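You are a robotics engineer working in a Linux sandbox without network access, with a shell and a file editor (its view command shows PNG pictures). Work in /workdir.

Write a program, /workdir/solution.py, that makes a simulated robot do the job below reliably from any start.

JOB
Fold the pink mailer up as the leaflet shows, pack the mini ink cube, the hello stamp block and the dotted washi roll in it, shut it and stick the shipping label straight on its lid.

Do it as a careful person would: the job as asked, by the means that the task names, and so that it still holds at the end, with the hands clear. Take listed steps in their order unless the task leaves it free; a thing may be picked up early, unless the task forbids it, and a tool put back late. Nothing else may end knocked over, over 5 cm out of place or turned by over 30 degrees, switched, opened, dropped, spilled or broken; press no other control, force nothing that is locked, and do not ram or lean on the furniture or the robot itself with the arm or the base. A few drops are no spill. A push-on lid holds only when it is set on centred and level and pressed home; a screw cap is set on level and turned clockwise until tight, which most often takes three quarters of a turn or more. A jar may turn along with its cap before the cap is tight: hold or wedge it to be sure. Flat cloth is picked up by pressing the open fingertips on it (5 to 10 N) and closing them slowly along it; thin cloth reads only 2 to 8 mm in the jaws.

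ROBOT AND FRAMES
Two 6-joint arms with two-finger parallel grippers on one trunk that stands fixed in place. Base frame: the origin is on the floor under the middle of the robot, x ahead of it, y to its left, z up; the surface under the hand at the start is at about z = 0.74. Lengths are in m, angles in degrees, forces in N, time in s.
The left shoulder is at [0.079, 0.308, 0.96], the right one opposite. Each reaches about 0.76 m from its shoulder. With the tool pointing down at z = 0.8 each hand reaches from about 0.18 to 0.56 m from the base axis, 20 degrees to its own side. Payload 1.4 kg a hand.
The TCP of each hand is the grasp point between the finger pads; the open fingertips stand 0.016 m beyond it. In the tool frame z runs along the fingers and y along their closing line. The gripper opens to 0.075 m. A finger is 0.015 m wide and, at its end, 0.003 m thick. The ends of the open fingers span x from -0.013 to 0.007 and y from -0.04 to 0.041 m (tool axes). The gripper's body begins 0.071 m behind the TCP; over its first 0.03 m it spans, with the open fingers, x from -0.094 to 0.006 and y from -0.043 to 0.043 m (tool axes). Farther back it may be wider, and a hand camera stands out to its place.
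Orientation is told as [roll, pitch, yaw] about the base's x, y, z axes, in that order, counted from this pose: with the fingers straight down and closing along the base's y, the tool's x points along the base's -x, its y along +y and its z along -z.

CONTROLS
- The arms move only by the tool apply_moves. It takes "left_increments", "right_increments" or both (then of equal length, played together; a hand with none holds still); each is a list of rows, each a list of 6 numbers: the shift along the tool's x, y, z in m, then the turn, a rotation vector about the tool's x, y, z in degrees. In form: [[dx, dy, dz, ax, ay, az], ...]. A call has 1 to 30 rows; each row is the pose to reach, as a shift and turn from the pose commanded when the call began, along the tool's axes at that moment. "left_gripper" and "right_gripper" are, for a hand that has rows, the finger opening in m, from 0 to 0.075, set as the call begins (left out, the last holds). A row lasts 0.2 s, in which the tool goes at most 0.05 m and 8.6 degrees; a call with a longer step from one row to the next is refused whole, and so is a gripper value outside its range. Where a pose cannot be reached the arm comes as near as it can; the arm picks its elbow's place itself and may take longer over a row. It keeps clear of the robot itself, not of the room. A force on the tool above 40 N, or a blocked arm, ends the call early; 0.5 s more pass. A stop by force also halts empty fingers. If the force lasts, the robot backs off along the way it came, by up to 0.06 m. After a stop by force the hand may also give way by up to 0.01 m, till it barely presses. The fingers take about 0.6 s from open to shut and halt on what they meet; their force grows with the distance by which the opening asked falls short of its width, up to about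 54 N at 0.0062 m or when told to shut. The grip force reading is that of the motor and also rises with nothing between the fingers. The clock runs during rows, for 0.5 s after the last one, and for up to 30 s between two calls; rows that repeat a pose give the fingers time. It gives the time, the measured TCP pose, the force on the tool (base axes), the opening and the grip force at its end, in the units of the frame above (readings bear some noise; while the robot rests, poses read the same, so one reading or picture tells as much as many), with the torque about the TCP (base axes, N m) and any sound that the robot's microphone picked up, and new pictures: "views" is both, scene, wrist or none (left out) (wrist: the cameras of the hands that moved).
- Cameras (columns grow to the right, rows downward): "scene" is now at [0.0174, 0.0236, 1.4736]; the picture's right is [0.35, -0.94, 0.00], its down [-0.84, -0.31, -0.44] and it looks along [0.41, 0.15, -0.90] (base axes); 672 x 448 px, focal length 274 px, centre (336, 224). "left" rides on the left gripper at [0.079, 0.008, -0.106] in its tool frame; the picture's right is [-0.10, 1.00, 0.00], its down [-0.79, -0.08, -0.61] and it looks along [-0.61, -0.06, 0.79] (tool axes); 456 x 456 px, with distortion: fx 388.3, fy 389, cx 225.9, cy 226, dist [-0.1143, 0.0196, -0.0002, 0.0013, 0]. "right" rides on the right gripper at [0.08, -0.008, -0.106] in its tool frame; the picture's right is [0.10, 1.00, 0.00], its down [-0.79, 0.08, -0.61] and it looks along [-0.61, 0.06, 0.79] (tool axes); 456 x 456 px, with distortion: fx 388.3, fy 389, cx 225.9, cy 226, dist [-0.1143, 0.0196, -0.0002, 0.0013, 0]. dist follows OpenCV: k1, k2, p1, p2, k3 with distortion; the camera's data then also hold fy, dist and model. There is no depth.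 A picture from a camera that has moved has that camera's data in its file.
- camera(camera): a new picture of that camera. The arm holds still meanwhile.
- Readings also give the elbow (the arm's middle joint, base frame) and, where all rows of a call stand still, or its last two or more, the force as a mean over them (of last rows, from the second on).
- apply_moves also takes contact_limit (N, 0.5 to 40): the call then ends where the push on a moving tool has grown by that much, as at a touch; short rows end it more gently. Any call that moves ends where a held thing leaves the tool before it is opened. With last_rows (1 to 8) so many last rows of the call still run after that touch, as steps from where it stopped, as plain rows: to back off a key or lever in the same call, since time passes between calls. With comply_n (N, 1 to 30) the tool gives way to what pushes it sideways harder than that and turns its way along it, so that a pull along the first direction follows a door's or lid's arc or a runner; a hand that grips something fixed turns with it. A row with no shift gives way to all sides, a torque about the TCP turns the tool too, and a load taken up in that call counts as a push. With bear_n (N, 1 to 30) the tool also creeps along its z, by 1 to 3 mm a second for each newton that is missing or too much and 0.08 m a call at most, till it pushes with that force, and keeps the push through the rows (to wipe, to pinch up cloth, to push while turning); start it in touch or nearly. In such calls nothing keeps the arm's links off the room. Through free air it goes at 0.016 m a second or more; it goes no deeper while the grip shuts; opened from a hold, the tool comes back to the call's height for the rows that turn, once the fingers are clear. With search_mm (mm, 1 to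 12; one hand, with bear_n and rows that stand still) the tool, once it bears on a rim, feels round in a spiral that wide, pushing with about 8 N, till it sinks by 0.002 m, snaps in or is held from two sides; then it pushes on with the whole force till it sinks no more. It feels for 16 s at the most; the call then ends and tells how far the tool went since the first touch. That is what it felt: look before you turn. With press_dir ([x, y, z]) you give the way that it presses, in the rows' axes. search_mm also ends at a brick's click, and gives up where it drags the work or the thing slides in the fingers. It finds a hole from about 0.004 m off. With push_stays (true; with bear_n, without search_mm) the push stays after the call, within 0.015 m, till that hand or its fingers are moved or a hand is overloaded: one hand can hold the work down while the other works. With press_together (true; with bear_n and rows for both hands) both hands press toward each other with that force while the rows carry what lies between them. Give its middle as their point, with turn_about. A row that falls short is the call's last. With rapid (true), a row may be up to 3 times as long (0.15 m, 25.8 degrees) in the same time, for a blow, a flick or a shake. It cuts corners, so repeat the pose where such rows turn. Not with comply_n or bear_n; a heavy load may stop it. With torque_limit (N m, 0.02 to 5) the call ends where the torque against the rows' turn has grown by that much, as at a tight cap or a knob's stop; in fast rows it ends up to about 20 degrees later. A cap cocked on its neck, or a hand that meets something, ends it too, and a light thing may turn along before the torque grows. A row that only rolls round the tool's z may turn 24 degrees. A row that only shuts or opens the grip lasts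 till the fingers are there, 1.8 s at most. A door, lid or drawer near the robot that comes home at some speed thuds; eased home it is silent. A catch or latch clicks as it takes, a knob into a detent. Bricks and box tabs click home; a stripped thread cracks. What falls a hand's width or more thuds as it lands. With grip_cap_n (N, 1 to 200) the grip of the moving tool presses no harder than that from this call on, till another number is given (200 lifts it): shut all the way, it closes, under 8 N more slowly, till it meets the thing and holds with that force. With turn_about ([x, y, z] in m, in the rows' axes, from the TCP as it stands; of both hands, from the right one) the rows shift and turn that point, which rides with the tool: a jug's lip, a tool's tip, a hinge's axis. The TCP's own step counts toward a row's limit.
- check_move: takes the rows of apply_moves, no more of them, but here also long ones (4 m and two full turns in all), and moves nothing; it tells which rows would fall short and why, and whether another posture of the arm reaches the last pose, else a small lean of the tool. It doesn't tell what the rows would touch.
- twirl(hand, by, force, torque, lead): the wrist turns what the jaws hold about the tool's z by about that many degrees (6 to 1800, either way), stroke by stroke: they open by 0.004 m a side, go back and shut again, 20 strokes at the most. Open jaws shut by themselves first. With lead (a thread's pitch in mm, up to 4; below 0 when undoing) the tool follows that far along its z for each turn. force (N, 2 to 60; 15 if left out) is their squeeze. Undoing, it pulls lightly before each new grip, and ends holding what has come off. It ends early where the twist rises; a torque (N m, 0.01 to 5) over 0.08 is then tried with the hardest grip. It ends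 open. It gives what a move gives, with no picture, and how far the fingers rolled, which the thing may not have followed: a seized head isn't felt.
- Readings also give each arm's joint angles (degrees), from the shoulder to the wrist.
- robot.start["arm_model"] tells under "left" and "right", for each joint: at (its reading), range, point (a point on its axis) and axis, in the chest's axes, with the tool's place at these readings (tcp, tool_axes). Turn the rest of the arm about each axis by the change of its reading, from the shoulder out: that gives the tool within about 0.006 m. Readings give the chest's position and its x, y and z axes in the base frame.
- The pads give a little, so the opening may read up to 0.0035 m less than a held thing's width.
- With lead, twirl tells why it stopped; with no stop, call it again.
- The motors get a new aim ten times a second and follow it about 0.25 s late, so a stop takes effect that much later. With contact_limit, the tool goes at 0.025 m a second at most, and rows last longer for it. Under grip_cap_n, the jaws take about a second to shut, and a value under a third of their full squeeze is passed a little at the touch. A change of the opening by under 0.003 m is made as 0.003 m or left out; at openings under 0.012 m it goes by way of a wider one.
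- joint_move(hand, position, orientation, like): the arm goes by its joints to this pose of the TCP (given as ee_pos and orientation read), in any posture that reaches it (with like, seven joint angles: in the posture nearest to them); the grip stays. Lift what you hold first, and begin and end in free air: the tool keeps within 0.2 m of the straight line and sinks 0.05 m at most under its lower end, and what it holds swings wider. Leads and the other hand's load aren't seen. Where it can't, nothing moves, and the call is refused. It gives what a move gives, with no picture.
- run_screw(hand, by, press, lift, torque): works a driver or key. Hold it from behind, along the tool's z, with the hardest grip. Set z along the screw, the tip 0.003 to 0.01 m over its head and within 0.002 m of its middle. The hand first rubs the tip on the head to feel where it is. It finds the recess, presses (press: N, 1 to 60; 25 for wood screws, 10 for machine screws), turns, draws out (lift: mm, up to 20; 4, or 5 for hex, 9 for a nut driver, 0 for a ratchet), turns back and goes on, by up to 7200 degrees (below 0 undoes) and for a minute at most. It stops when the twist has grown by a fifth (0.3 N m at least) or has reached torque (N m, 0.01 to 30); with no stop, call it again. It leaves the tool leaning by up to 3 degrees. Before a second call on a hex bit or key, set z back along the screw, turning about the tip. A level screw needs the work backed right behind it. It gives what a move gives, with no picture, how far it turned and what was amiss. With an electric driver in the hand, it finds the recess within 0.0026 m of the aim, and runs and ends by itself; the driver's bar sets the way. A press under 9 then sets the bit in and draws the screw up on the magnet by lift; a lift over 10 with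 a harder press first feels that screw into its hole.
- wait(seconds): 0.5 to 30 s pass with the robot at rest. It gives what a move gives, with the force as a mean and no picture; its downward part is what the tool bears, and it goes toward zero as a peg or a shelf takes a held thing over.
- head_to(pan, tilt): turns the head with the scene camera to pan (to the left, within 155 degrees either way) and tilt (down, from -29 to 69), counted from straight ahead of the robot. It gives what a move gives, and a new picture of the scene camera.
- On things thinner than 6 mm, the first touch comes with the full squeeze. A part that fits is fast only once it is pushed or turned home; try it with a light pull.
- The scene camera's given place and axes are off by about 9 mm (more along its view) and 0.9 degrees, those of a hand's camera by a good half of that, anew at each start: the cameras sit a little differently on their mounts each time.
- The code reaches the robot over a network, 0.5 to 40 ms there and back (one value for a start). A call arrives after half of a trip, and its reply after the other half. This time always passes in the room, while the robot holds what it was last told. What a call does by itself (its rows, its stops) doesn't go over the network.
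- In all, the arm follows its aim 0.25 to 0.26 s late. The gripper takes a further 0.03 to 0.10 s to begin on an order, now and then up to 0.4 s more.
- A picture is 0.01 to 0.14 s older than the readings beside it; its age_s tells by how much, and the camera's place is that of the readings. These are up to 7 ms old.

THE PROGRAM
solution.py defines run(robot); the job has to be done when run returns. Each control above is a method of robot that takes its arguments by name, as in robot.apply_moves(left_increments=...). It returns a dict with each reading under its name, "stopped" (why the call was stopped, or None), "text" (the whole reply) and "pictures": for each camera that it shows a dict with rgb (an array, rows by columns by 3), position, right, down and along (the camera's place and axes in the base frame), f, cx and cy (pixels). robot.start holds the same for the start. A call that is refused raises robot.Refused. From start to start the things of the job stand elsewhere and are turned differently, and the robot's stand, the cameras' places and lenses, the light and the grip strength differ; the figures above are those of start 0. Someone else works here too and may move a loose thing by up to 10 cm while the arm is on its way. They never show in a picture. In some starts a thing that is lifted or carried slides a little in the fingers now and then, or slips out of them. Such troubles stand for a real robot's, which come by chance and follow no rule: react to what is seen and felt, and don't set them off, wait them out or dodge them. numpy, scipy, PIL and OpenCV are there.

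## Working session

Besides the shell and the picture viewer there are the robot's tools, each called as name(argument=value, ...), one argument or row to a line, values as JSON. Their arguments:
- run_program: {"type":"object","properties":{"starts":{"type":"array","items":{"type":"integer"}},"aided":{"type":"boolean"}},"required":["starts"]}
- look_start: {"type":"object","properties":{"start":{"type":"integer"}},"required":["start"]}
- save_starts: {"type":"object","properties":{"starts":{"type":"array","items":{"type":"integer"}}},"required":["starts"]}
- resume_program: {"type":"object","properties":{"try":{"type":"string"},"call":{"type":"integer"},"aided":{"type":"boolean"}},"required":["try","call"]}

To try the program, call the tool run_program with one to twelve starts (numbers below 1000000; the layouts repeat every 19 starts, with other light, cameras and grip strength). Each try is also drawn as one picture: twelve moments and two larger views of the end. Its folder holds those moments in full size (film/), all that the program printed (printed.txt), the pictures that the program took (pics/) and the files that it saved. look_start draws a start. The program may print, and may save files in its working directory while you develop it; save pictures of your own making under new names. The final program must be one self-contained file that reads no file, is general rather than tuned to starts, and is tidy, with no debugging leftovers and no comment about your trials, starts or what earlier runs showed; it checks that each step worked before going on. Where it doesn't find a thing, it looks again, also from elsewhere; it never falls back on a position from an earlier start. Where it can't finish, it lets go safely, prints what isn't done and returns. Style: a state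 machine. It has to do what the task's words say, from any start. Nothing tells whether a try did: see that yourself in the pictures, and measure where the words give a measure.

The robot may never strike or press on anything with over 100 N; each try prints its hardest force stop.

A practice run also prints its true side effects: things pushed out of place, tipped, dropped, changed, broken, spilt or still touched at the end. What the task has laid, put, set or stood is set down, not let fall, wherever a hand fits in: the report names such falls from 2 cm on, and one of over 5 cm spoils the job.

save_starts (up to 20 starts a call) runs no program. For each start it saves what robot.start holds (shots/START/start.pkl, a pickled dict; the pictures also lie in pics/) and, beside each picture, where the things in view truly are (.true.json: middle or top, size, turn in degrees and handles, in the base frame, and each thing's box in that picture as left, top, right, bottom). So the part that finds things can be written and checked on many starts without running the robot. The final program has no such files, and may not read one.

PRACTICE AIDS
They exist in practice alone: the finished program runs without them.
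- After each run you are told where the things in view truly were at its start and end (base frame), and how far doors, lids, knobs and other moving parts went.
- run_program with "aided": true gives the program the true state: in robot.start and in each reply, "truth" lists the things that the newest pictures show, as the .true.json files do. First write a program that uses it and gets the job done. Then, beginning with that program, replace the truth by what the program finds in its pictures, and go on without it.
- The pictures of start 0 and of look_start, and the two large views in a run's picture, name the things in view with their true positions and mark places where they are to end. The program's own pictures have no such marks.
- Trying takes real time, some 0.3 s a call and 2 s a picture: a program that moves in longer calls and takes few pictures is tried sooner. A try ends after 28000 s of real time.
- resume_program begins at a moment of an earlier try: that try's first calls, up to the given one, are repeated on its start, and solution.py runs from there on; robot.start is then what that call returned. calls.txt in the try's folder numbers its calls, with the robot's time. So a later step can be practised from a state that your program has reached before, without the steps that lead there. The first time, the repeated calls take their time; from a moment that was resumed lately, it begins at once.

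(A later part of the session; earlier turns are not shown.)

View /workdir/tmp/m.png

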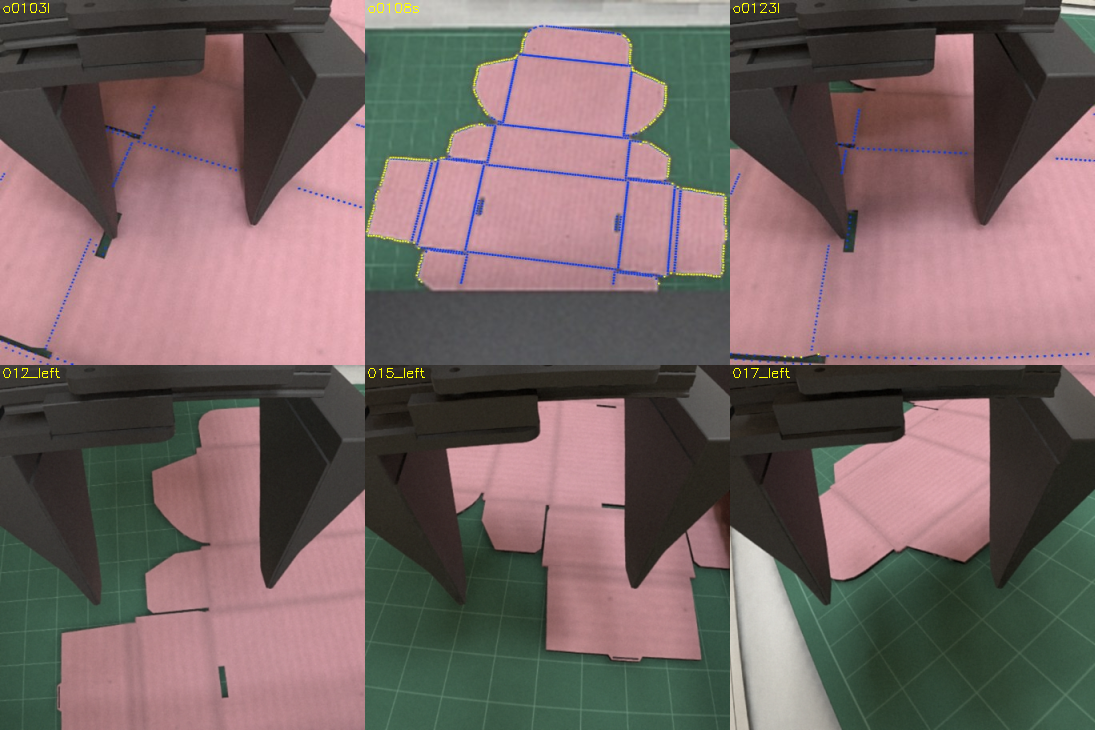

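```bash
cd /workdir && for d in runs/079_* runs/084_*; do echo -n "${d##*start}: "; grep -E "(hold_floor|hold_side_wall|hold_side_flap)/press_on" $d/log.txt | grep -E "F\[[-0-9]+ [-0-9]+ -[1-7]\]" | sed -E 's/.*press_on ([lr]).*e\[[^ ]+ +[^ ]+ +([^] ]+) *\].*/\1\2/' | tr '\n' ' '; echo -n " | drag "; grep -E "/drag " $d/log.txt | sed -E 's/.*drag ([lr]).*e\[[^ ]+ +[^ ]+ +([^] ]+) *\].*/\1\2/' | sed -n '2p;4p' | tr '\n' ' '; grep -E "look (llll|rrrr)" $d/log.txt | grep -oE "agr [0-9.]+" | tail -2| tr '\n' ' '; echo; done; V="settle|travel" W=150 dev/lg 84.120 556 570 | grep -E "find|!!"
```

```text
100: r-0.9 r-1.1 r-1.3 r-1.9  | drag r0.1 r2 agr 0.74 agr 0.75 
101: r-0.2 r-1 l0.1  | drag l0.8 l1.4 agr 0.85 agr 0.84 
103: r-0.5 r-0.7 r-0.6 r-0.5 l-0.5  | drag r0.5 r-0 agr 0.76 agr 0.77 
104: r-0.2 l0.2  | drag l-0.4 l-0.1 agr 0.78 agr 0.84 
97: r-0.7 r-0 r0.5 l-0.4  | drag l0.4 l1 agr 0.79 agr 0.81 
98: r0.2 r0.1 r0.3 r-0.2 r-0.4 l-0.7  | drag l1.2 l1.2 agr 0.86 agr 0.90 
116:  | drag agr 0.83 agr 0.83 
117:  | drag l3.7 l2.5 agr 0.78 agr 0.90 
119: r-0.5 r-0.1 r-1.9 r-0.8 l-1  | drag r-0.3 r1.6 agr 0.80 agr 0.76 
120: r-0.4 r-0.7 r-1.9 r-1.2 l0.3  | drag l0.9 l-0.1 agr 0.78 agr 0.77 
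123: r0.5 l0  | drag l-0.7 l0.9 agr 0.79 agr 0.79 
126: r-0.3 r-0.9 r-0.7 l-0.4  | drag l-0.2 l1.3 agr 0.81 agr 0.77 
[562] find white r NOT FOUND (array([ 396., -290.,   75.]), -89.0, 0)
!! take_label: the label is not on its feeder
[569] find white r NOT FOUND (array([ 396., -290.,   75.]), -89.0, 0)
!! take_label: the label is not on its feeder
```

```bash
cd /workdir && cat dev/ft.py; dev/py - <<'E'
import pickle,glob
from mv import *
ims=[]
for f in sorted(glob.glob(rundir('84.120')+'/f05[67]*white.pkl'))[:3]+glob.glob(rundir('79.101')+'/f0580white.pkl'):
    d=pickle.load(open(f,'rb')); v=unplain(d['view']); im=v.rgb[...,::-1].copy(); hid=d['a'][0]
    hsv=cv2.cvtColor(v.colours(0.7),cv2.COLOR_RGB2HSV); P=d['self']['pose']
    px=v.project(place(P,lattice((-30,0,30),(-20,20),[75]))).astype(int); print(f[-14:],[hsv[y,x,1:].round(2).tolist() for x,y in px if 0<=x<456 and 0<=y<456].__repr__()[:10], [('%.2f/%.0f'%tuple(hsv[y,x,1:])) for x,y in px if 0<=x<456 and 0<=y<456])
    m=np.dstack([v.tinted('white')*255,v.tinted('black')*120,hid*120]).astype(np.uint8)
    ims.append(np.vstack([im[::-1,::-1],m[::-1,::-1]]))
cv2.imwrite('tmp/m.png',cv2.resize(np.hstack(ims),None,fx=.6,fy=.6))
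E
```

```text
# ft.py RUN CALL tint : why a thing is (not) found
from mv import *
r,c,t=sys.argv[1:4]; d=rundir(r); D=pickle.load(open(f'{d}/f{int(c):04d}{t}.pkl','rb')); v=unplain(D['view']); hid,mat=D['a'][:2]
class Fk: tracker=None
R=Room(Fk); th=[x for x in (R.label,*R.items) if x.tint==t][0]; sp=th.spot(v,hid,mat,0); print('spot',sp,th.find(v,*D['a']),th.pose is not None and plan_of(th.pose))
im=v.rgb[...,::-1].copy(); a=im.copy(); a[hid>0]//=2; a[v.tinted(t)>0]=(0,0,255)
if th.pose is not None:
    for p in v.project(place(th.pose,th.outline(0,th.height))): cv2.circle(im,tuple(p.round().astype(int).tolist()),1,(0,255,255),-1)
cv2.imwrite('/workdir/tmp/m.png',np.hstack([im,a]))
f0562white.pkl [[0.0, 254 ['0.00/255', '0.00/254', '0.01/216', '0.00/254', '0.00/241', '0.00/237']
f0569white.pkl [[0.0, 253 ['0.00/254', '0.00/255', '0.00/254', '0.00/255', '0.01/185', '0.01/190']
f0576white.pkl [[0.0, 254 ['0.00/255', '0.00/254', '0.03/216', '0.00/254', '0.00/252', '0.00/254']
f0580white.pkl [[0.029999 ['0.03/225', '0.02/205', '0.01/221', '0.01/215', '0.01/225', '0.01/224']
```

View /workdir/tmp/m.png

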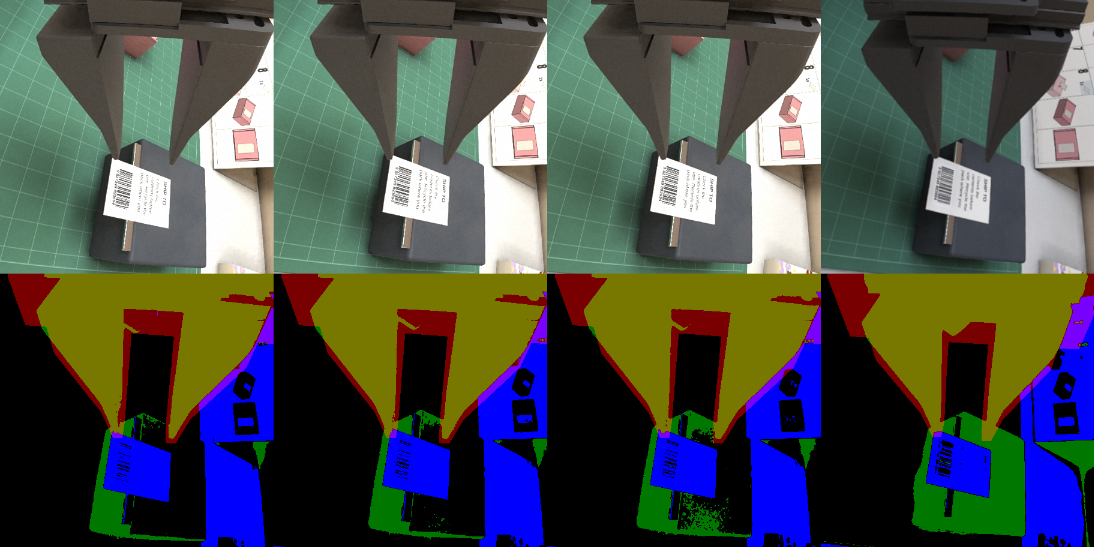

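```bash
cd /workdir && cat > dev/rfall.py <<'E'
"""rfall.py PATTERN tint : refinds things in saved views; prints differences from the log"""
import sys,pickle,glob,re
from mv import *
class Fk: tracker=None
R=Room(Fk); n=bad=0
for d in sorted(glob.glob('/workdir/runs/'+sys.argv[1])):
    L=open(d+'/log.txt').read()
    for f in sorted(glob.glob(d+'/f0*'+sys.argv[2]+'.pkl')):
        D=pickle.load(open(f,'rb')); v=unplain(D['view']); th=object.__new__(Thing); th.__dict__.update(D['self']); c=int(re.search(r'/f(\d+)',f).group(1))
        line=re.findall(r'\[%d\] find %s . (.*)'%(c,th.tint),L)[-1]; ok=th.find(v,*D['a']); n+=1
        old=None if line.startswith('NOT') else vec(*map(float,line[1:line.index(']')].split()))
        if ok!=(old is not None) or ok and norm(plan_of(th.pose)[:2]-old[:2])>1.5: print(d[-12:],c,v.name,th.tint,ok and plan_of(th.pose),'was',line[:90])
print(n)
E
dev/py - <<'E'
from ed import *
sub('''        if name == "white":
            return np.float32((richness < 0.12) & (value > 150))
        if name == "black":
            return np.float32(value < 100) * (1 - self.tinted("green"))
        middle, spread, least = TINTS[name]
        return np.float32((np.abs(wrap(hue - middle)) < spread) & (richness > least) & (value > 35))
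''','''        if name in TINTS:
            middle, spread, least = TINTS[name]
            return np.float32((np.abs(wrap(hue - middle)) < spread) & (richness > least) & (value > 35))
        mat = self.tinted("green") > 0
        level = np.median(value[mat]) if mat.any() else 110
        return np.float32((richness < 0.12) & (value > 1.3 * level) if name == "white" else (value < level) & ~mat)
''')
sub('''    bright = np.percentile([v.colours(0.6).max(axis=2) for v in views], 85, axis=0)''','''    bright = np.sort([v.colours(0.6).max(axis=2) for v in views], axis=0)[-2]''')
sub('''    """Pixels of the two open fingertips' corners, from pictures with differing backgrounds."""''','''    """Pixels of the two open fingertips' corners, from pictures of which two or more have a bright background."""''')
sub('''            views = []
            for count''','''            sights = (room.vantage(hand, place(tracker.box, (x, 0, 0)), *bearing) for x in (20, 75) for bearing in BEARINGS[::-1])
            views = list(itertools.islice(filter(None, sights), 2))
            for count''')
sub('''require(len(views) >= 4, f"the {hand} camera cannot get near the mailer")''','''require(len(views) >= 6, f"the {hand} camera cannot get near the mailer")''')
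sub('''def work_place(room, angles):
    """Where the mailer should lie with such folds. That is where it lies now, if it does well enough there."""''','''def work_place(room, angles, slack=18):
    """Where the mailer should lie with such folds. That is where it lies now, unless it does worse there by slack."""''')
sub("[0] < 18 else best))","[0] < slack else best))")
sub('''        for _ in range(4):
            goal = work_place(self.room, self.tracker.angles)
''','''        for attempt in range(4):
            goal = work_place(self.room, self.tracker.angles, 18 + 6 * attempt + 24 * self.failures)
''')
sub('''    inward = unit((tracker.box @ (hook(70) - hook(80)))[:3, 3])
    body.move(hand, tracker.box @ hook(64, 1), speed=10, push=0.7 * inward - EZ)
    body.move(hand, *(tracker.box @ shifted(hook(73), x * EX) for x in (6, -6, 0)), speed=20, push=-2 * EZ)
    aim = end = path[reached - 1]
    body.move(hand, *(stop @ hook() for stop in path[:reached]), speed=45, push=-2 * EZ)''','''    inward = unit((tracker.box @ (hook(70) - hook(80)))[:3, 3])
    down = (np.clip(0.7 * (body.pose(hand)[2, 3] - body.goal(hand)[2, 3]), -1, 3) - 2.2) * EZ
    body.move(hand, tracker.box @ hook(64, 1), speed=10, push=0.7 * inward + down + 0.7 * EZ)
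    body.move(hand, *(tracker.box @ shifted(hook(73), x * EX) for x in (6, -6, 0)), speed=20, push=down)
    aim = end = path[reached - 1]
    body.move(hand, *(stop @ hook() for stop in path[:reached]), speed=45, push=down)''')
sub('''body.move(hand, aim @ hook(), speed=25, push=-2 * EZ)''','''body.move(hand, aim @ hook(), speed=25, push=down)''')
E
dev/py dev/build.py lib; dev/py dev/rfall.py '0[78][49]_*' white; ls shots | tr '\n' ' '; G="stand_back|bend_back|look" W=170 dev/lg 84.126 215 262 | grep -E "bend_back|look lrs|!!" | sed 's/box.*agr/agr/' | cut -c1-120
```

```text
0 1 10 11 12 13 14 15 16 17 18 2 3 4 5 6 7 8 9 [232] bend_back_wall_over l[39 38 39] e[9.5 -2 3.6] F[-1 -0 -1] g0.0 front:36 back:119 lid:2 :T357,115,0
[233] bend_back_wall_over l[29 38 28] e[8.9 -1.7 2.7] F[-6 1 -6] g0.0 back:139 lbe:-5
[235] bend_back_wall_over l[58 40 47] e[0.2 1 -1.1] F[-0 -1 0] g0.0 front:35 back:90 lbe:-1 :T356,115,0 z1 t0
[236] bend_back_wall_over l[73 40 48] e[-1.5 0.7 -0.6] F[0 -1 -0] g0.0 back:83 lid:1
[237] bend_back_wall_over l[73 148 50] e[-0.8 -0.7 1.5] F[0 -0 -0] g0.0 lt:0
[240] look lrs agr 0.89 100/28/322 front=33(35) back=82(83) lid=1 lt=1~2(0) li=-1~2(-0) lfe=86~5 lbe=-3(-1) ro=-1(0) rfe
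!! stand_back: the back wall does not stand
[262] bend_back_wall_over l[35 39 37] e[5.6 -0.5 2.5] F[-1 -1 -1] g0.0 back:125 lid:2Traceback (most recent call last):
  File "/workdir/dev/rfall.py", line 9, in <module>
    D=pickle.load(open(f,'rb')); v=unplain(D['view']); th=object.__new__(Thing); th.__dict__.update(D['self']); c=int(re.search(r'/f(\d+)',f).group(1))
                                                                                                    ~^^^^^^^^
KeyError: 'self'
```

```bash
cd /workdir && wc -l src/*.py && ls runs | tail -15 && cat dev/rfall.py
```

```text
   234 src/10_geometry.py
   123 src/20_mailer.py
   182 src/30_vision.py
   109 src/35_things.py
   251 src/40_tracker.py
   227 src/50_motion.py
   254 src/55_hand.py
   404 src/58_strokes.py
   638 src/60_job.py
  2422 total
079_start97
079_start98
080_start103
081_start103
082_start103
083_start103
084_start116
084_start117
084_start119
084_start120
084_start123
084_start126
085_start123
086_start123
087_start123
"""rfall.py PATTERN tint : refinds things in saved views; prints differences from the log"""
import sys,pickle,glob,re
from mv import *
class Fk: tracker=None
R=Room(Fk); n=bad=0
for d in sorted(glob.glob('/workdir/runs/'+sys.argv[1])):
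    L=open(d+'/log.txt').read()
    for f in sorted(glob.glob(d+'/f0*'+sys.argv[2]+'.pkl')):
        D=pickle.load(open(f,'rb')); v=unplain(D['view']); th=object.__new__(Thing); th.__dict__.update(D['self']); c=int(re.search(r'/f(\d+)',f).group(1))
        line=re.findall(r'\[%d\] find %s . (.*)'%(c,th.tint),L)[-1]; ok=th.find(v,*D['a']); n+=1
        old=None if line.startswith('NOT') else vec(*map(float,line[1:line.index(']')].split()))
        if ok!=(old is not None) or ok and norm(plan_of(th.pose)[:2]-old[:2])>1.5: print(d[-12:],c,v.name,th.tint,ok and plan_of(th.pose),'was',line[:90])
print(n)
```

```bash
cd /workdir && cat src/60_job.py
```

```text
# ---------------------------------------------------------------------------------------------
# Sliding the blank to where both hands can work on it

BLANK_MIDDLE = frame((38, 0, 0))
FINGER_SPOTS = np.array([(-28, 204, 0), (-28, -204, 0), (-76, 135, 0), (214, 76, 0)])  # where fingers touch the mat
NEAREST_SPOTS = lattice([-170], (-140, 140), [0])  # how near the robot the hands come
FARTHEST_SPOTS = lattice([250], (-215, 215), [130])  # how far the wrists swing out behind the mailer


def work_place(room, angles, slack=18):
    """Where the mailer should lie with such folds. That is where it lies now, unless it does worse there by slack."""
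    bulk = np.vstack([card_points(folded(np.eye(4), angles), ["flap"])[::3], FARTHEST_SPOTS])
    fingers = FINGER_SPOTS[:3 if angles.get("back", 0) > 10 else 4] * (1, SIDE[leading_hand(room)], 1)
    _, mat_y, mat_yaw = plan_of(room.mat)

    def worth(plans):
        x, y, yaw = plans.T
        ahead, aside, up = place(inverse(room.mat), spread_out(bulk, plans)).T
        middle = place(inverse(room.label.pose), spread_out(BLANK_MIDDLE[None, :3, 3], plans))[:, 0]
        lacks = [np.minimum(ahead - LEAFLET_SLOPE * up - LEAFLET_FOOT, 250 - np.abs(aside)).max(axis=0) + 14,
                 (np.abs(place(inverse(room.mat), spread_out(fingers, plans))[..., :2]) - MAT).max(axis=(1, 2)) + 10,
                 250 - norm(middle - np.clip(middle, *np.transpose(FEEDER))),
                 (178 - spread_out(NEAREST_SPOTS, plans)[..., 0].min(axis=1)) / 2]
        return -(4 * np.maximum(lacks, 0).sum(axis=0) + 0.6 * np.abs(x - 355) + 2 * np.abs(wrap(yaw - mat_yaw / 4))
                 + 0.2 * np.abs(y - mat_y - 10) + 0.5 * np.maximum(np.abs(y) - 70, 0))

    now = plan_of(room.tracker.box)
    best = best_plan(worth, vec(350, 0, mat_yaw / 4), 160, 4, 0, 1)
    return lying(*(now if np.diff(worth(np.array([now, best])))[0] < slack else best))


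def leading_hand(room):
    """The hand that begins the folding: the left one, unless the mat lies far to the right."""
    return "left" if room.mat[1, 3] > -110 else "right"


def in_slot(slot, camera_side, tilt, y=76.7, z=0.8, cant=6):
    """One tip of the open fingers in a slot of the floor, the other a little above the card."""
    finger = 30 * slot * (1 if camera_side else -1)
    return stance((0, slot * y, z + 6 * sin(tilt)), camera_side, (tilt, camera_side + 180), (cant, 90 * slot),
                  at=(0, finger, 0))


def drag(room, goal):
    """Takes the blank along by a slot, as far towards the goal as one hand can."""
    body, tracker = room.body, room.tracker
    stops = [tracker.box @ BLANK_MIDDLE, goal @ BLANK_MIDDLE]
    if apart(*stops)[1] > 25:
        stops[1:1] = [frame(stops[1][:3, 3] + (-12, 8, 0), stop[:3, :3]) for stop in stops]
    path = [stop @ inverse(BLANK_MIDDLE) for stop in stops[:1] + in_steps({"blank": stops}, 25, 12)["blank"]]
    reached, hand, hook = 1, None, None
    for name in sorted(HANDS, key=lambda name: -SIDE[name] * goal[1, 3]):
        points = room.obstacles(name)
        points = points[points[:, 2] > 6]
        for tilt, camera_side, slot in itertools.product((0, 9, 18), (180, 0), (SIDE[name], -SIDE[name])):
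            pose = in_slot(slot, camera_side, tilt, z=8)
            count = len(list(itertools.takewhile(lambda stop: room.allows(name, [stop @ pose], 60, points, 8), path)))
            if count > reached:
                reached, hand, hook = count, name, functools.partial(in_slot, slot, camera_side, tilt)
    require(hand, "no hand can take the mailer along")
    for _ in range(2):
        room.travel(hand, tracker.box @ hook(81, 25), 60)
        room.look([hand])
        if apart(body.goal(hand), tracker.box @ hook(81, 25))[0] < 8:
            break
    body.move(hand, tracker.box @ hook(81, 6), speed=40)
    body.settle(hand)
    body.move(hand, tracker.box @ hook(81, 2), push=-1.5 * EZ)
    inward = unit((tracker.box @ (hook(70) - hook(80)))[:3, 3])
    down = (np.clip(0.7 * (body.pose(hand)[2, 3] - body.goal(hand)[2, 3]), -1, 3) - 2.2) * EZ
    body.move(hand, tracker.box @ hook(64, 1), speed=10, push=0.7 * inward + down + 0.7 * EZ)
    body.move(hand, *(tracker.box @ shifted(hook(73), x * EX) for x in (6, -6, 0)), speed=20, push=down)
    aim = end = path[reached - 1]
    body.move(hand, *(stop @ hook() for stop in path[:reached]), speed=45, push=down)
    for _ in range(4):
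        tracker.put_box(*plan_of(end), 20, 15)
        room.look([hand])
        lost = apart(body.pose(hand), tracker.box @ hook())[0] > 18
        if lost or norm(vec(*apart(end, tracker.box)) / (4, 1.5)) < 1:
            break
        aim = blend(tracker.box, end, 0.9) @ inverse(tracker.box) @ aim
        body.move(hand, aim @ hook(), speed=25, push=down)
    eased = lying(*plan_of(body.pose(hand) @ inverse(hook())))
    body.move(hand, *(eased @ hook(77.5, z, cant) for z, cant in ((1, 6), (3, 0), (14, -10), (36, -10))), speed=40)


# ---------------------------------------------------------------------------------------------
# Carrying the things to pack

GRIP_ON_ITEMS = 14.0
LEANS = (10, -12, 35, -28)


def gap_for(item):
    return 2 * item.half[1] + 18


def is_packed(item, box):
    return (np.abs(place(inverse(box), item.pose[:3, 3])[:2]) < (42, 66)).all()


def in_the_way(item, spot, box):
    """Whether an item at a spot lies where the card or the hands pass low during the folding."""
    local = np.abs(place(inverse(box), spot)[:2] - [(-20, 0), (100, 0)])
    return norm(np.maximum(local - [(70, 240), (215, 212)], 0)).min() < item.radius


def grasps(room, hand, item, pose, leans, points):
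    """The grasps, as (side, lean), with which a hand can take or leave an item that has a pose."""
    sides = sorted(range(0, 360, item.symmetry), key=lambda side: abs(wrap(plan_of(pose)[2] + side)))
    for lean, side in itertools.product(leans, sides):
        grasp = pose @ item.grasp(side, lean)
        if room.allows(hand, [shifted(grasp, 4 * EZ), shifted(grasp, 40 * EZ)], gap_for(item), points, 8):
            yield side, lean


def can_carry(room, hand, item, stops, points):
    return room.allows(hand, in_steps({hand: stops}, 40, 20)[hand], 2 * item.half[1], points, 8)


def hand_beside(box, spot):
    return "left" if place(inverse(box), spot)[1] > 0 else "right"


def way_into_box(box, hand, item):
    """The hand's poses that bring a held item from beside the mailer to just above its place in it."""
    x, y, _ = item.berth[:3, 3]
    stops = [(x - 6, 175 * SIDE[hand], 28), (x - 6, 125 * SIDE[hand], 70), (x - 6, y, 70), (x - 2, y, 26), (x, y, 23),
             (x, y, CARD + 4)]
    return [box @ frame(stop) @ item.grasp(0, item.lean) for stop in stops]


def packing_grasp(room, hand, item, pose, box, points):
    """A grasp with which an item that has this pose can go straight into the mailer, or None."""
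    for grasp in grasps(room, hand, item, pose, [item.lean], points):
        if can_carry(room, hand, item, [shifted(pose @ item.grasp(*grasp), 28 * EZ), way_into_box(box, hand, item)[0]], points):
            return grasp
    return None


def parking(room, item, box, for_folding):
    """A hand, a grasp and a free pose to which they can bring an item, best one fit to pack it from."""
    others = [thing for thing in room.items if thing is not item]
    card = card_points(room.tracker.panels())
    spots = [spot for spot in place(room.mat, lattice(range(-170, 171, 20), range(-372, 373, 12), [0]))
             if not (for_folding and in_the_way(item, spot + 8 * unit(box[:3, 3] - spot), box))
             and norm(card - spot).min() > item.radius + 15
             and all(norm(spot - thing.pose[:3, 3]) > item.radius + thing.radius + 22 for thing in others)]
    spots.sort(key=lambda spot: norm(spot - item.pose[:3, 3]) + 2 * max(0, 400 - spot[0]))
    points = {hand: room.obstacles(hand, item) for hand in HANDS}
    picks = {hand: list(grasps(room, hand, item, item.pose, LEANS, points[hand])) for hand in HANDS}
    for packable, spot, yaw in itertools.product((True, False), spots[:120:3], (0, -45, 45, 90)[:1 + item.symmetry // 60]):
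        pose, hand = lying(*spot[:2], yaw), hand_beside(box, spot)
        if not picks[hand] or packable and not packing_grasp(room, hand, item, pose, box, points[hand]):
            continue
        for (side, lean), pick in itertools.product(grasps(room, hand, item, pose, LEANS, points[hand]), picks[hand]):
            stops = [shifted(stop, 25 * EZ) for stop in (item.pose @ item.grasp(*pick), pose @ item.grasp(side, lean))]
            if pick[1] == lean and apart(*stops)[1] < 120 and can_carry(room, hand, item, stops, points[hand]):
                return hand, pick, pose @ lying(0, 0, side - pick[0])
    raise Trouble(f"there is no way to put the {item.name} aside")


def pick(room, hand, item, grasp):
    """Takes hold of an item, after looking once more where it is."""
    body = room.body
    planned = item.pose @ item.grasp(*grasp)
    room.travel(hand, shifted(planned, 36 * EZ), OPEN)
    require(room.sees(item, body.view(hand)), f"the {item.name} is not where it was")
    pose = min((item.pose @ item.grasp(side, grasp[1]) for side in range(0, 360, item.symmetry)),
               key=lambda pose: apart(pose, planned)[1])
    if item.symmetry < 90:
        pose[:3, :3] = planned[:3, :3]
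    require((np.array(apart(pose, planned)) < (14, 12)).all(), f"the {item.name} has been moved")
    body.move(hand, shifted(pose, 22 * EZ), gap=gap_for(item))
    body.move(hand, pose, speed=40)
    body.settle(hand)
    body.grip(hand, 0, grip_cap_n=GRIP_ON_ITEMS)
    room.load = hand, item, pose
    carry(room, shifted(pose, 8 * EZ))


def carry(room, *poses, speed=70.0):
    hand, item, _ = room.load
    for pose in poses:
        room.body.move(hand, pose, speed=speed)
        require(is_held(room), f"the {item.name} is not in the fingers")


def is_held(room):
    hand, item, _ = room.load
    return abs(room.body.gap(hand) - 2 * item.half[1]) < 6


def put_down(room, rise):
    """Lowers the held item the last 4 mm, until it stands, and leaves it."""
    (hand, item, _), body = room.load, room.body
    body.settle(hand)
    pose = shifted(body.goal(hand), -4 * EZ)
    body.move(hand, pose, speed=20, push=-1.5 * EZ)
    body.move(hand, pose)
    body.grip(hand, 2 * item.half[1] + 7)
    room.load = None
    body.move(hand, shifted(pose, 22 * EZ), speed=40)
    body.move(hand, shifted(pose, rise))
    body.arms[hand].in_step = False


def put_back(room):
    """Returns the item to where it was taken, if it is still in the fingers."""
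    hand, _, home = room.load
    if is_held(room):
        here = room.body.pose(hand)
        height = max(here[2, 3], 85 if apart(here, home)[0] > 60 else 0, home[2, 3] + 4)
        carry(room, *(shifted(pose, (height - pose[2, 3]) * EZ) for pose in (here, home)), shifted(home, 4 * EZ))
        put_down(room, 40 * EZ)
    else:
        room.load = None
        room.body.grip(hand, min(room.body.gap(hand) + 10, OPEN))
        room.body.move(hand, shifted(room.body.goal(hand), 40 * EZ))


def put_aside(room, item, box, for_folding):
    hand, grasp, pose = parking(room, item, box, for_folding)
    pick(room, hand, item, grasp)
    start, end = room.body.goal(hand), pose @ item.grasp(*grasp)
    line = np.linspace(item.pose[:3, 3], pose[:3, 3], 20)
    crowded = any(norm(line - thing.pose[:3, 3]).min() < 85 for thing in room.items if thing is not item)
    rise = 25 if crowded else 9
    carry(room, shifted(start, (rise - 8) * EZ), shifted(end, rise * EZ), shifted(end, 4 * EZ))
    put_down(room, 40 * EZ)
    item.pose = pose
    require(room.sees(item, room.body.view(hand)), f"the {item.name} is not where it was put")


# ---------------------------------------------------------------------------------------------
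# The label. It is pinched by the end that overhangs its feeder and then stands out flat from the fingers.

LABEL_FREE = 58.0
LABEL_PLACE = vec(0, -20, 56)  # its middle on the shut lid


def label_grip(point, camera_side, heading, pitch=50, gap=0):
    """Fingers pointing ahead and down, one above the other, the camera to the left (1) or right (-1)."""
    z, x = vec(*polar(heading), 0), camera_side * vec(*polar(heading + 90), 0)
    return frame(point, turn(pitch * EY) @ np.array([x, cross(z, x), z]).T) @ frame((0, -camera_side * gap / 2, 0))


def laying(style, slope, up=0, back=0, gap=0):
    """The hand's pose when the label's far end is on the lid and the rest slopes up to the fingers."""
    return label_grip(LABEL_PLACE + (38 - LABEL_FREE * cos(slope) - back, 0, LABEL_FREE * sin(slope) + up), *style, gap=gap)


# ---------------------------------------------------------------------------------------------
# The state machine. Each state does one step, checks it and names the next state.

BEARINGS = (  # of a hand's camera: its side of the hand, the hand's lean, which way it leans, the camera's distance
    (180, -15, 180, 260), (100, 0, 0, 225), (60, 25, 130, 215), (150, 25, 110, 225),
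    (200, 30, 90, 215), (235, 5, 90, 205), (170, -5, 180, 195), (90, 22, 90, 235))


class Job:
    TRIES, VISITS = 4, 16  # how often a state may fail in a row, and how often it may be entered
    PARTS = {"pack": "folding the mailer up", "wing": "packing it", "take_label": "shutting it",
             "done": "sticking the label on"}  # each is complete once that state is reached

    def __init__(self, robot):
        self.robot, self.tracker = robot, Tracker()
        self.body = Body(robot, self.tracker)
        self.room = Room(self.body)
        self.hands = {name: Hand(name, self.room) for name in HANDS}
        self.worker, self.helper = self.hands.values()
        self.state, self.failures, self.history = "survey", 0, []
        self.label_style = None

    def swap_roles(self):
        self.worker, self.helper = self.helper, self.worker

    def angle(self, crease):
        return self.tracker.angles[crease]

    def measure(self, **bent):
        """Looks at the creases just worked; those that exist twice are meant on the worker's side."""
        names = [name.replace("_", " ") for name in bent]
        self.room.look(bent={name if name in CREASES else f"{self.worker.name} {name}": angle
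                             for name, angle in zip(names, bent.values())})

    def park(self):
        for name, hand in self.hands.items():
            hand.let_go()
            self.room.park(name)

    # -- getting ready

    def survey(self):
        room, tracker = self.room, self.tracker
        self.body.note(self.robot.head_to(pan=(0, -25, 25)[self.failures % 3], tilt=64))
        room.find_mat()
        self.body.swing(room.parked)
        view = room.find_mat()
        tracker.find_box(view, plan_of(room.mat), 240, 180)
        tracker.loosen(30, 3)
        tracker.update([view])
        require(tracker.agreement() > 0.6, "the mailer is not in sight")
        for thing in (room.label, *room.items):
            if not room.sees(thing, view):
                room.search(thing)
            room.furnish()
        return "calibrate"

    def calibrate(self):
        """Learns the arms' and the cameras' errors by looking at the blank's corners from many sides."""
        room, tracker = self.room, self.tracker
        corners = [(x, s * y, 0) for x, y in ((-100, 85), (-54, 120), (54, 120), (104, 90), (200, 72)) for s in (1, -1)]
        self.park()
        for hand in HANDS:
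            handy = vec(330, tracker.box[1, 3] + 100 * SIDE[hand], 0)
            targets = sorted(place(tracker.box, corners), key=lambda corner: norm(corner - handy))
            sights = (room.vantage(hand, place(tracker.box, (x, 0, 0)), *bearing) for x in (20, 75) for bearing in BEARINGS[::-1])
            views = list(itertools.islice(filter(None, sights), 2))
            for count, (*bearing, distance) in enumerate(BEARINGS, self.failures):
                sights = (room.vantage(hand, target, *bearing, distance + farther)
                          for farther in (0, 50) for target in [targets[count % 3]] + targets)
                views += itertools.islice(filter(None, sights), 1)
            require(len(views) >= 6, f"the {hand} camera cannot get near the mailer")
            tips = find_fingertips(views)
            require(tips is not None, f"the {hand} camera does not show its fingertips")
            tracker.fit_fingertips(views[0], tips)
            tracker.update(views, (60, 40, 25, 12, 7, 4, 3))
            require(tracker.agreement() > 0.7, f"the {hand} camera's pictures do not agree")
            room.park(hand)
        room.look([])
        view = room.find_mat()
        for thing in (room.label, *room.items):
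            room.sees(thing, view)
        room.furnish()
        return "make_room"

    def make_room(self):
        room = self.room
        box = work_place(room, {})
        for item in sorted(room.items, key=lambda item: -norm(item.pose[:3, 3] - box[:3, 3])):
            if in_the_way(item, item.pose[:3, 3], box):
                room.search(item)
                put_aside(room, item, box, for_folding=True)
                return "make_room"
        if self.worker.name != leading_hand(room):
            self.swap_roles()
        return "square_up"

    def square_up(self):
        for attempt in range(4):
            goal = work_place(self.room, self.tracker.angles, 18 + 6 * attempt + 24 * self.failures)
            if max(apart(goal, self.tracker.box)) < 1:
                return "raise_lid" if self.angle("back") < 22 else "stand_ear"
            self.park()
            drag(self.room, goal)
            self.park()
            self.room.look([])
        raise Trouble("the mailer does not come to lie square")

    # -- folding the tray

    def raise_lid(self):
        hold_floor(self.helper)
        if self.angle("back") < 10:
            pry_lid(self.worker, (5.5, 6.5, 5, 7.5)[self.failures])
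            self.measure(back=17)
        swing_lid(self.worker, 78)
        self.measure(back=33)
        require(self.angle("back") >= 22, "the back wall does not stay up")
        return "square_up"

    def stand_ear(self):
        hold_floor(self.helper)
        if self.worker.angle("front ear") < 12:
            pry_front_ear(self.worker, (4.5, 6, 5, 7)[self.failures])
            self.measure(front_ear=30)
            require(self.worker.angle("front ear") >= 12, "the front ear did not come off the mat")
        else:
            self.worker.approach(at_flat_ear(30, 62))
        stand_front_ear(self.worker)
        self.measure(front_ear=88)
        require(self.worker.angle("front ear") > 68, "the front ear does not stand")
        return "lift_front"

    def lift_front(self):
        hold_floor(self.helper)
        lift_front_wall(self.worker)
        self.measure(front=38)
        require(self.angle("front") > 24, "the front wall does not stay up")
        return "stand_back"

    def stand_back(self):
        self.worker.stand_by()
        hold_side_flap(self.helper)
        harder = self.failures if self.angle("back") > 60 else 0
        bend_back_wall_over(self.worker, 149 + harder, 9 + harder)
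        self.measure(back=88)
        require(self.angle("back") > 84 - 2 * self.failures, "the back wall does not stand")
        return "first_back_ear"

    def first_back_ear(self):
        hold_side_flap(self.helper)
        tuck_back_ear(self.worker, 157)
        self.measure(back=75, back_ear=92)
        require(self.worker.angle("back ear") >= TUCKED, "a back ear does not stay in")
        if self.angle("back") < 85:
            swing_lid(self.worker, 97)
            self.measure(back=88)
        return "stand_front"

    def stand_front(self):
        hold_side_wall(self.worker)
        raise_front_wall(self.helper)
        self.tracker.expect("front", 89, 1.5)
        return "side_wall"

    def side_wall(self):
        hand = self.worker
        hold_front_wall(self.helper)
        if hand.angle("top") < 12:
            curl_side_flap(hand, (5, 6, 4.5, 7)[self.failures])
            self.measure(top=28)
            require(hand.angle("top") >= 12, "the side flap did not come off the mat")
        raise_side_wall(hand)
        hand.expect(SPRUNG_SIDE)
        roll_side_wall(hand)
        click_side_wall(hand)
        if self.body.clicked:
            hand.expect(LOCKED_SIDE)
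        self.measure(outer=hand.angle("outer"))
        require(hand.angle("outer") > 80, "the side wall did not lock")
        self.tracker.lock({f"{hand.name} {crease}": angle for crease, angle in LOCKED_SIDE.items()})
        self.tracker.lock({"front": 89.5, "back": 89.5})
        if not self.body.clicked:
            press_side_wall(hand)
        return "pack" if self.helper.angle("outer") > 80 else "change_sides"

    def change_sides(self):
        self.helper.stand_by()
        self.swap_roles()
        return "other_ears"

    def other_ears(self):
        hold_front_wall(self.helper)
        if self.worker.angle("back ear") < TUCKED:
            tuck_back_ear(self.worker, 147 + 3 * self.failures)
            self.measure(back_ear=92)
        if self.worker.angle("front ear") < TUCKED:
            tuck_front_ear(self.worker, 154 + 3 * self.failures)
            self.measure(front_ear=92)
        require(min(self.worker.angle("back ear"), self.worker.angle("front ear")) >= TUCKED, "an ear does not stay in")
        return "side_wall"

    # -- packing

    def pack(self):
        room = self.room
        self.park()
        view = room.look([])[0]
        for item in room.items:
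            if not room.sees(item, view) and not is_packed(item, self.tracker.box):
                room.search(item)
        loose = [item for item in room.items if not is_packed(item, self.tracker.box)]
        if not loose:
            return "wing"
        item, box = loose[0], self.tracker.box
        hand = hand_beside(box, item.pose[:3, 3])
        grasp = packing_grasp(room, hand, item, item.pose, box, room.obstacles(hand, item))
        if not grasp:
            put_aside(room, item, box, for_folding=False)
            return "pack"
        pick(room, hand, item, grasp)
        carry(room, shifted(self.body.goal(hand), 20 * EZ), *way_into_box(box, hand, item)[:2])
        room.look([hand])
        carry(room, *way_into_box(self.tracker.box, hand, item)[2:], speed=50)
        put_down(room, self.tracker.box[:3, :3] @ (-8, 0, 75))
        item.pose = self.tracker.box @ item.berth
        return "pack"

    # -- shutting

    def wing(self):
        self.worker.stand_by()
        hold_front_wall(self.helper)
        fold_wing(self.worker)
        self.measure(wing=91)
        require(self.worker.angle("wing") > 78, "a wing does not stay folded")
        if self.helper.angle("wing") > 70:
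            return "tuck_flap"
        self.swap_roles()
        return "wing"

    def tuck_flap(self):
        hold_front_wall(self.helper)
        fold_tuck_flap(self.worker)
        self.measure(flap=45)
        require(self.angle("flap") > 30, "the tuck flap does not stay folded")
        return "shut"

    def look_at_lid(self):
        self.worker.stand_by()
        self.tracker.expect("flap", 89, 1)
        self.measure(lid=91)
        if self.angle("lid") < FLAP_INSIDE:
            self.tracker.expect("flap", 50, 3)

    def shut(self):
        hand = self.worker
        if self.failures:
            self.look_at_lid()
        hold_wall_top(self.helper)
        if self.angle("lid") > FLAP_INSIDE:
            hand.approach(on_lid(55), 52)
        else:
            if self.angle("lid") > 33:
                open_lid(hand)
                self.measure(lid=20)
            steer_lid(hand, (1, 2, 2.6, 1.6)[self.failures])
        press_lid(hand)
        self.look_at_lid()
        require(self.angle("lid") > 86, "the lid does not stay shut")
        self.tracker.lock({"back": 91, "lid": 91, "flap": 89, "left wing": 90, "right wing": 90})
        return "take_label"

    # -- labelling

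    def take_label(self):
        room, body, label = self.room, self.body, self.room.label
        name = "left" if label.pose[1, 3] > self.tracker.box[1, 3] else "right"
        self.worker, self.helper = self.hands[name], self.hands[OTHER[name]]
        self.worker.let_go()
        self.helper.stand_by()
        points = room.obstacles(name, label)

        def pose(x, up, style):
            return label.pose @ label_grip((x, 0, label.height + up), *style)

        styles = [(side * SIDE[name], heading * side * SIDE[name]) for heading in (10, 0, 20, -10, -20, -35, -48) for side in (1, -1)]
        style = next((style for style in styles if room.allows(
            name, [pose(-40, 30, style), pose(-32, 4, style), pose(-10, 80, style),
                   self.tracker.box @ laying(style, 53, 25), self.tracker.box @ laying(style, 10, 4, 20)], 10, points, 6)), None)
        require(style, "the label is out of reach")
        self.label_style = style
        room.travel(name, pose(-58, 62, style), 30)
        require(room.sees(label, body.view(name)), "the label is not on its feeder")
        body.move(name, pose(-40, 20, style), pose(-32, 0, style))
        body.settle(name)
        body.move(name, pose(-19, -1, style), pose(-19, 6, style), speed=20)
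        body.move(name, pose(-21, 3, style), gap=16)
        body.move(name, pose(-23, 2, style), gap=0, grip_cap_n=15)
        body.grip(name, 0)
        body.move(name, *(pose(x, up, style) for x, up in ((-20, 15), (-10, 35), (-5, 55), (-10, 80))), speed=30)
        body.move(name, self.tracker.box @ laying(style, 53, 50), speed=80)
        require(not room.sees(label, body.view("scene")), "the label has stayed on its feeder")
        return "lay_label"

    def lay_label(self):
        body, name, style = self.body, self.worker.name, self.label_style
        for up in (16, 5):
            self.room.look()
            body.move(name, self.tracker.box @ laying(style, 53, up), speed=40)
            body.settle(name)
        body.move(name, *(self.tracker.box @ laying(style, slope) for slope in (48, 35, 20, 10)), speed=30)
        return "leave_label"

    def leave_label(self):
        """The label sticks to the lower finger, so it is held down while that is drawn away."""
        body, name, style, box = self.body, self.worker.name, self.label_style, self.tracker.box
        hold_label(self.helper)
        body.move(name, box @ laying(style, 10, gap=10), gap=10)
        body.move(name, *(box @ laying(style, 10, *way, 10) for way in ((-2, 22), (0, 55), (25, 55))), speed=20)
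        require(norm(self.worker.miss()) < 8, "the label does not come off the finger")
        body.arms[name].in_step = False
        return "press_label"

    def press_label(self):
        hand = self.worker

        def pose(x, y, up):
            return stance((LABEL_PLACE + (x, y, up)) * (1, SIDE[hand.name], 1), 180, (18, 90))

        self.helper.stand_by()
        hand.approach(pose(31, 0, 25))
        for x, y in itertools.product(np.linspace(32, -32, 6), (0, 17, -17)):
            hand.stroke([pose(x, y, up) for up in (8, 0, 0, 0, 0, 11)], np.outer((0, -1, -7, -7, 0, 0), EZ))
        hand.by(0, 0, 40)
        return "finish"

    def finish(self):
        self.park()
        self.room.look([])
        label = Thing("label on the lid", "white", (75, 50, LABEL_PLACE[2] - CARD), 180)
        self.room.search(label)
        x, y, yaw = plan_of(inverse(self.tracker.box @ frame(LABEL_PLACE)) @ label.pose)
        require(np.hypot(x, y) < 14 and abs(wrap(yaw, 180)) < 7, "the label is not straight in its place")
        return "done"

    def done(self):
        print("The mailer is folded, packed, shut and labelled.")

    # -- when a step fails

    def recover(self):
        """Frees the hands. A front wall that nothing else holds up yet is kept for the next try."""
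        if self.room.load:
            put_back(self.room)
        if self.state not in ("lay_label", "leave_label"):
            self.worker.back_off()
        if self.state == "side_wall" and self.helper.holds == "pinch":
            pinch_wall(self.helper)
        else:
            self.helper.back_off()

    def give_up(self):
        for action in (self.recover, self.worker.back_off, self.helper.back_off, self.park):
            with contextlib.suppress(Trouble):
                action()
        print("Not done:", ", ".join(part for state, part in self.PARTS.items() if state not in self.history))

    def step(self):
        self.history.append(self.state)
        try:
            require(self.history.count(self.state) <= self.VISITS, "this is getting nowhere")
            if self.failures:
                self.recover()
            self.state, self.failures = getattr(self, self.state)(), 0
        except Trouble as trouble:
            print(f"{self.state}: {trouble}")
            self.failures += 1
            if self.failures == self.TRIES:
                self.state, self.failures = "give_up", 0


def run(robot):
    job = Job(robot)
    while job.state:
        job.step()
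```

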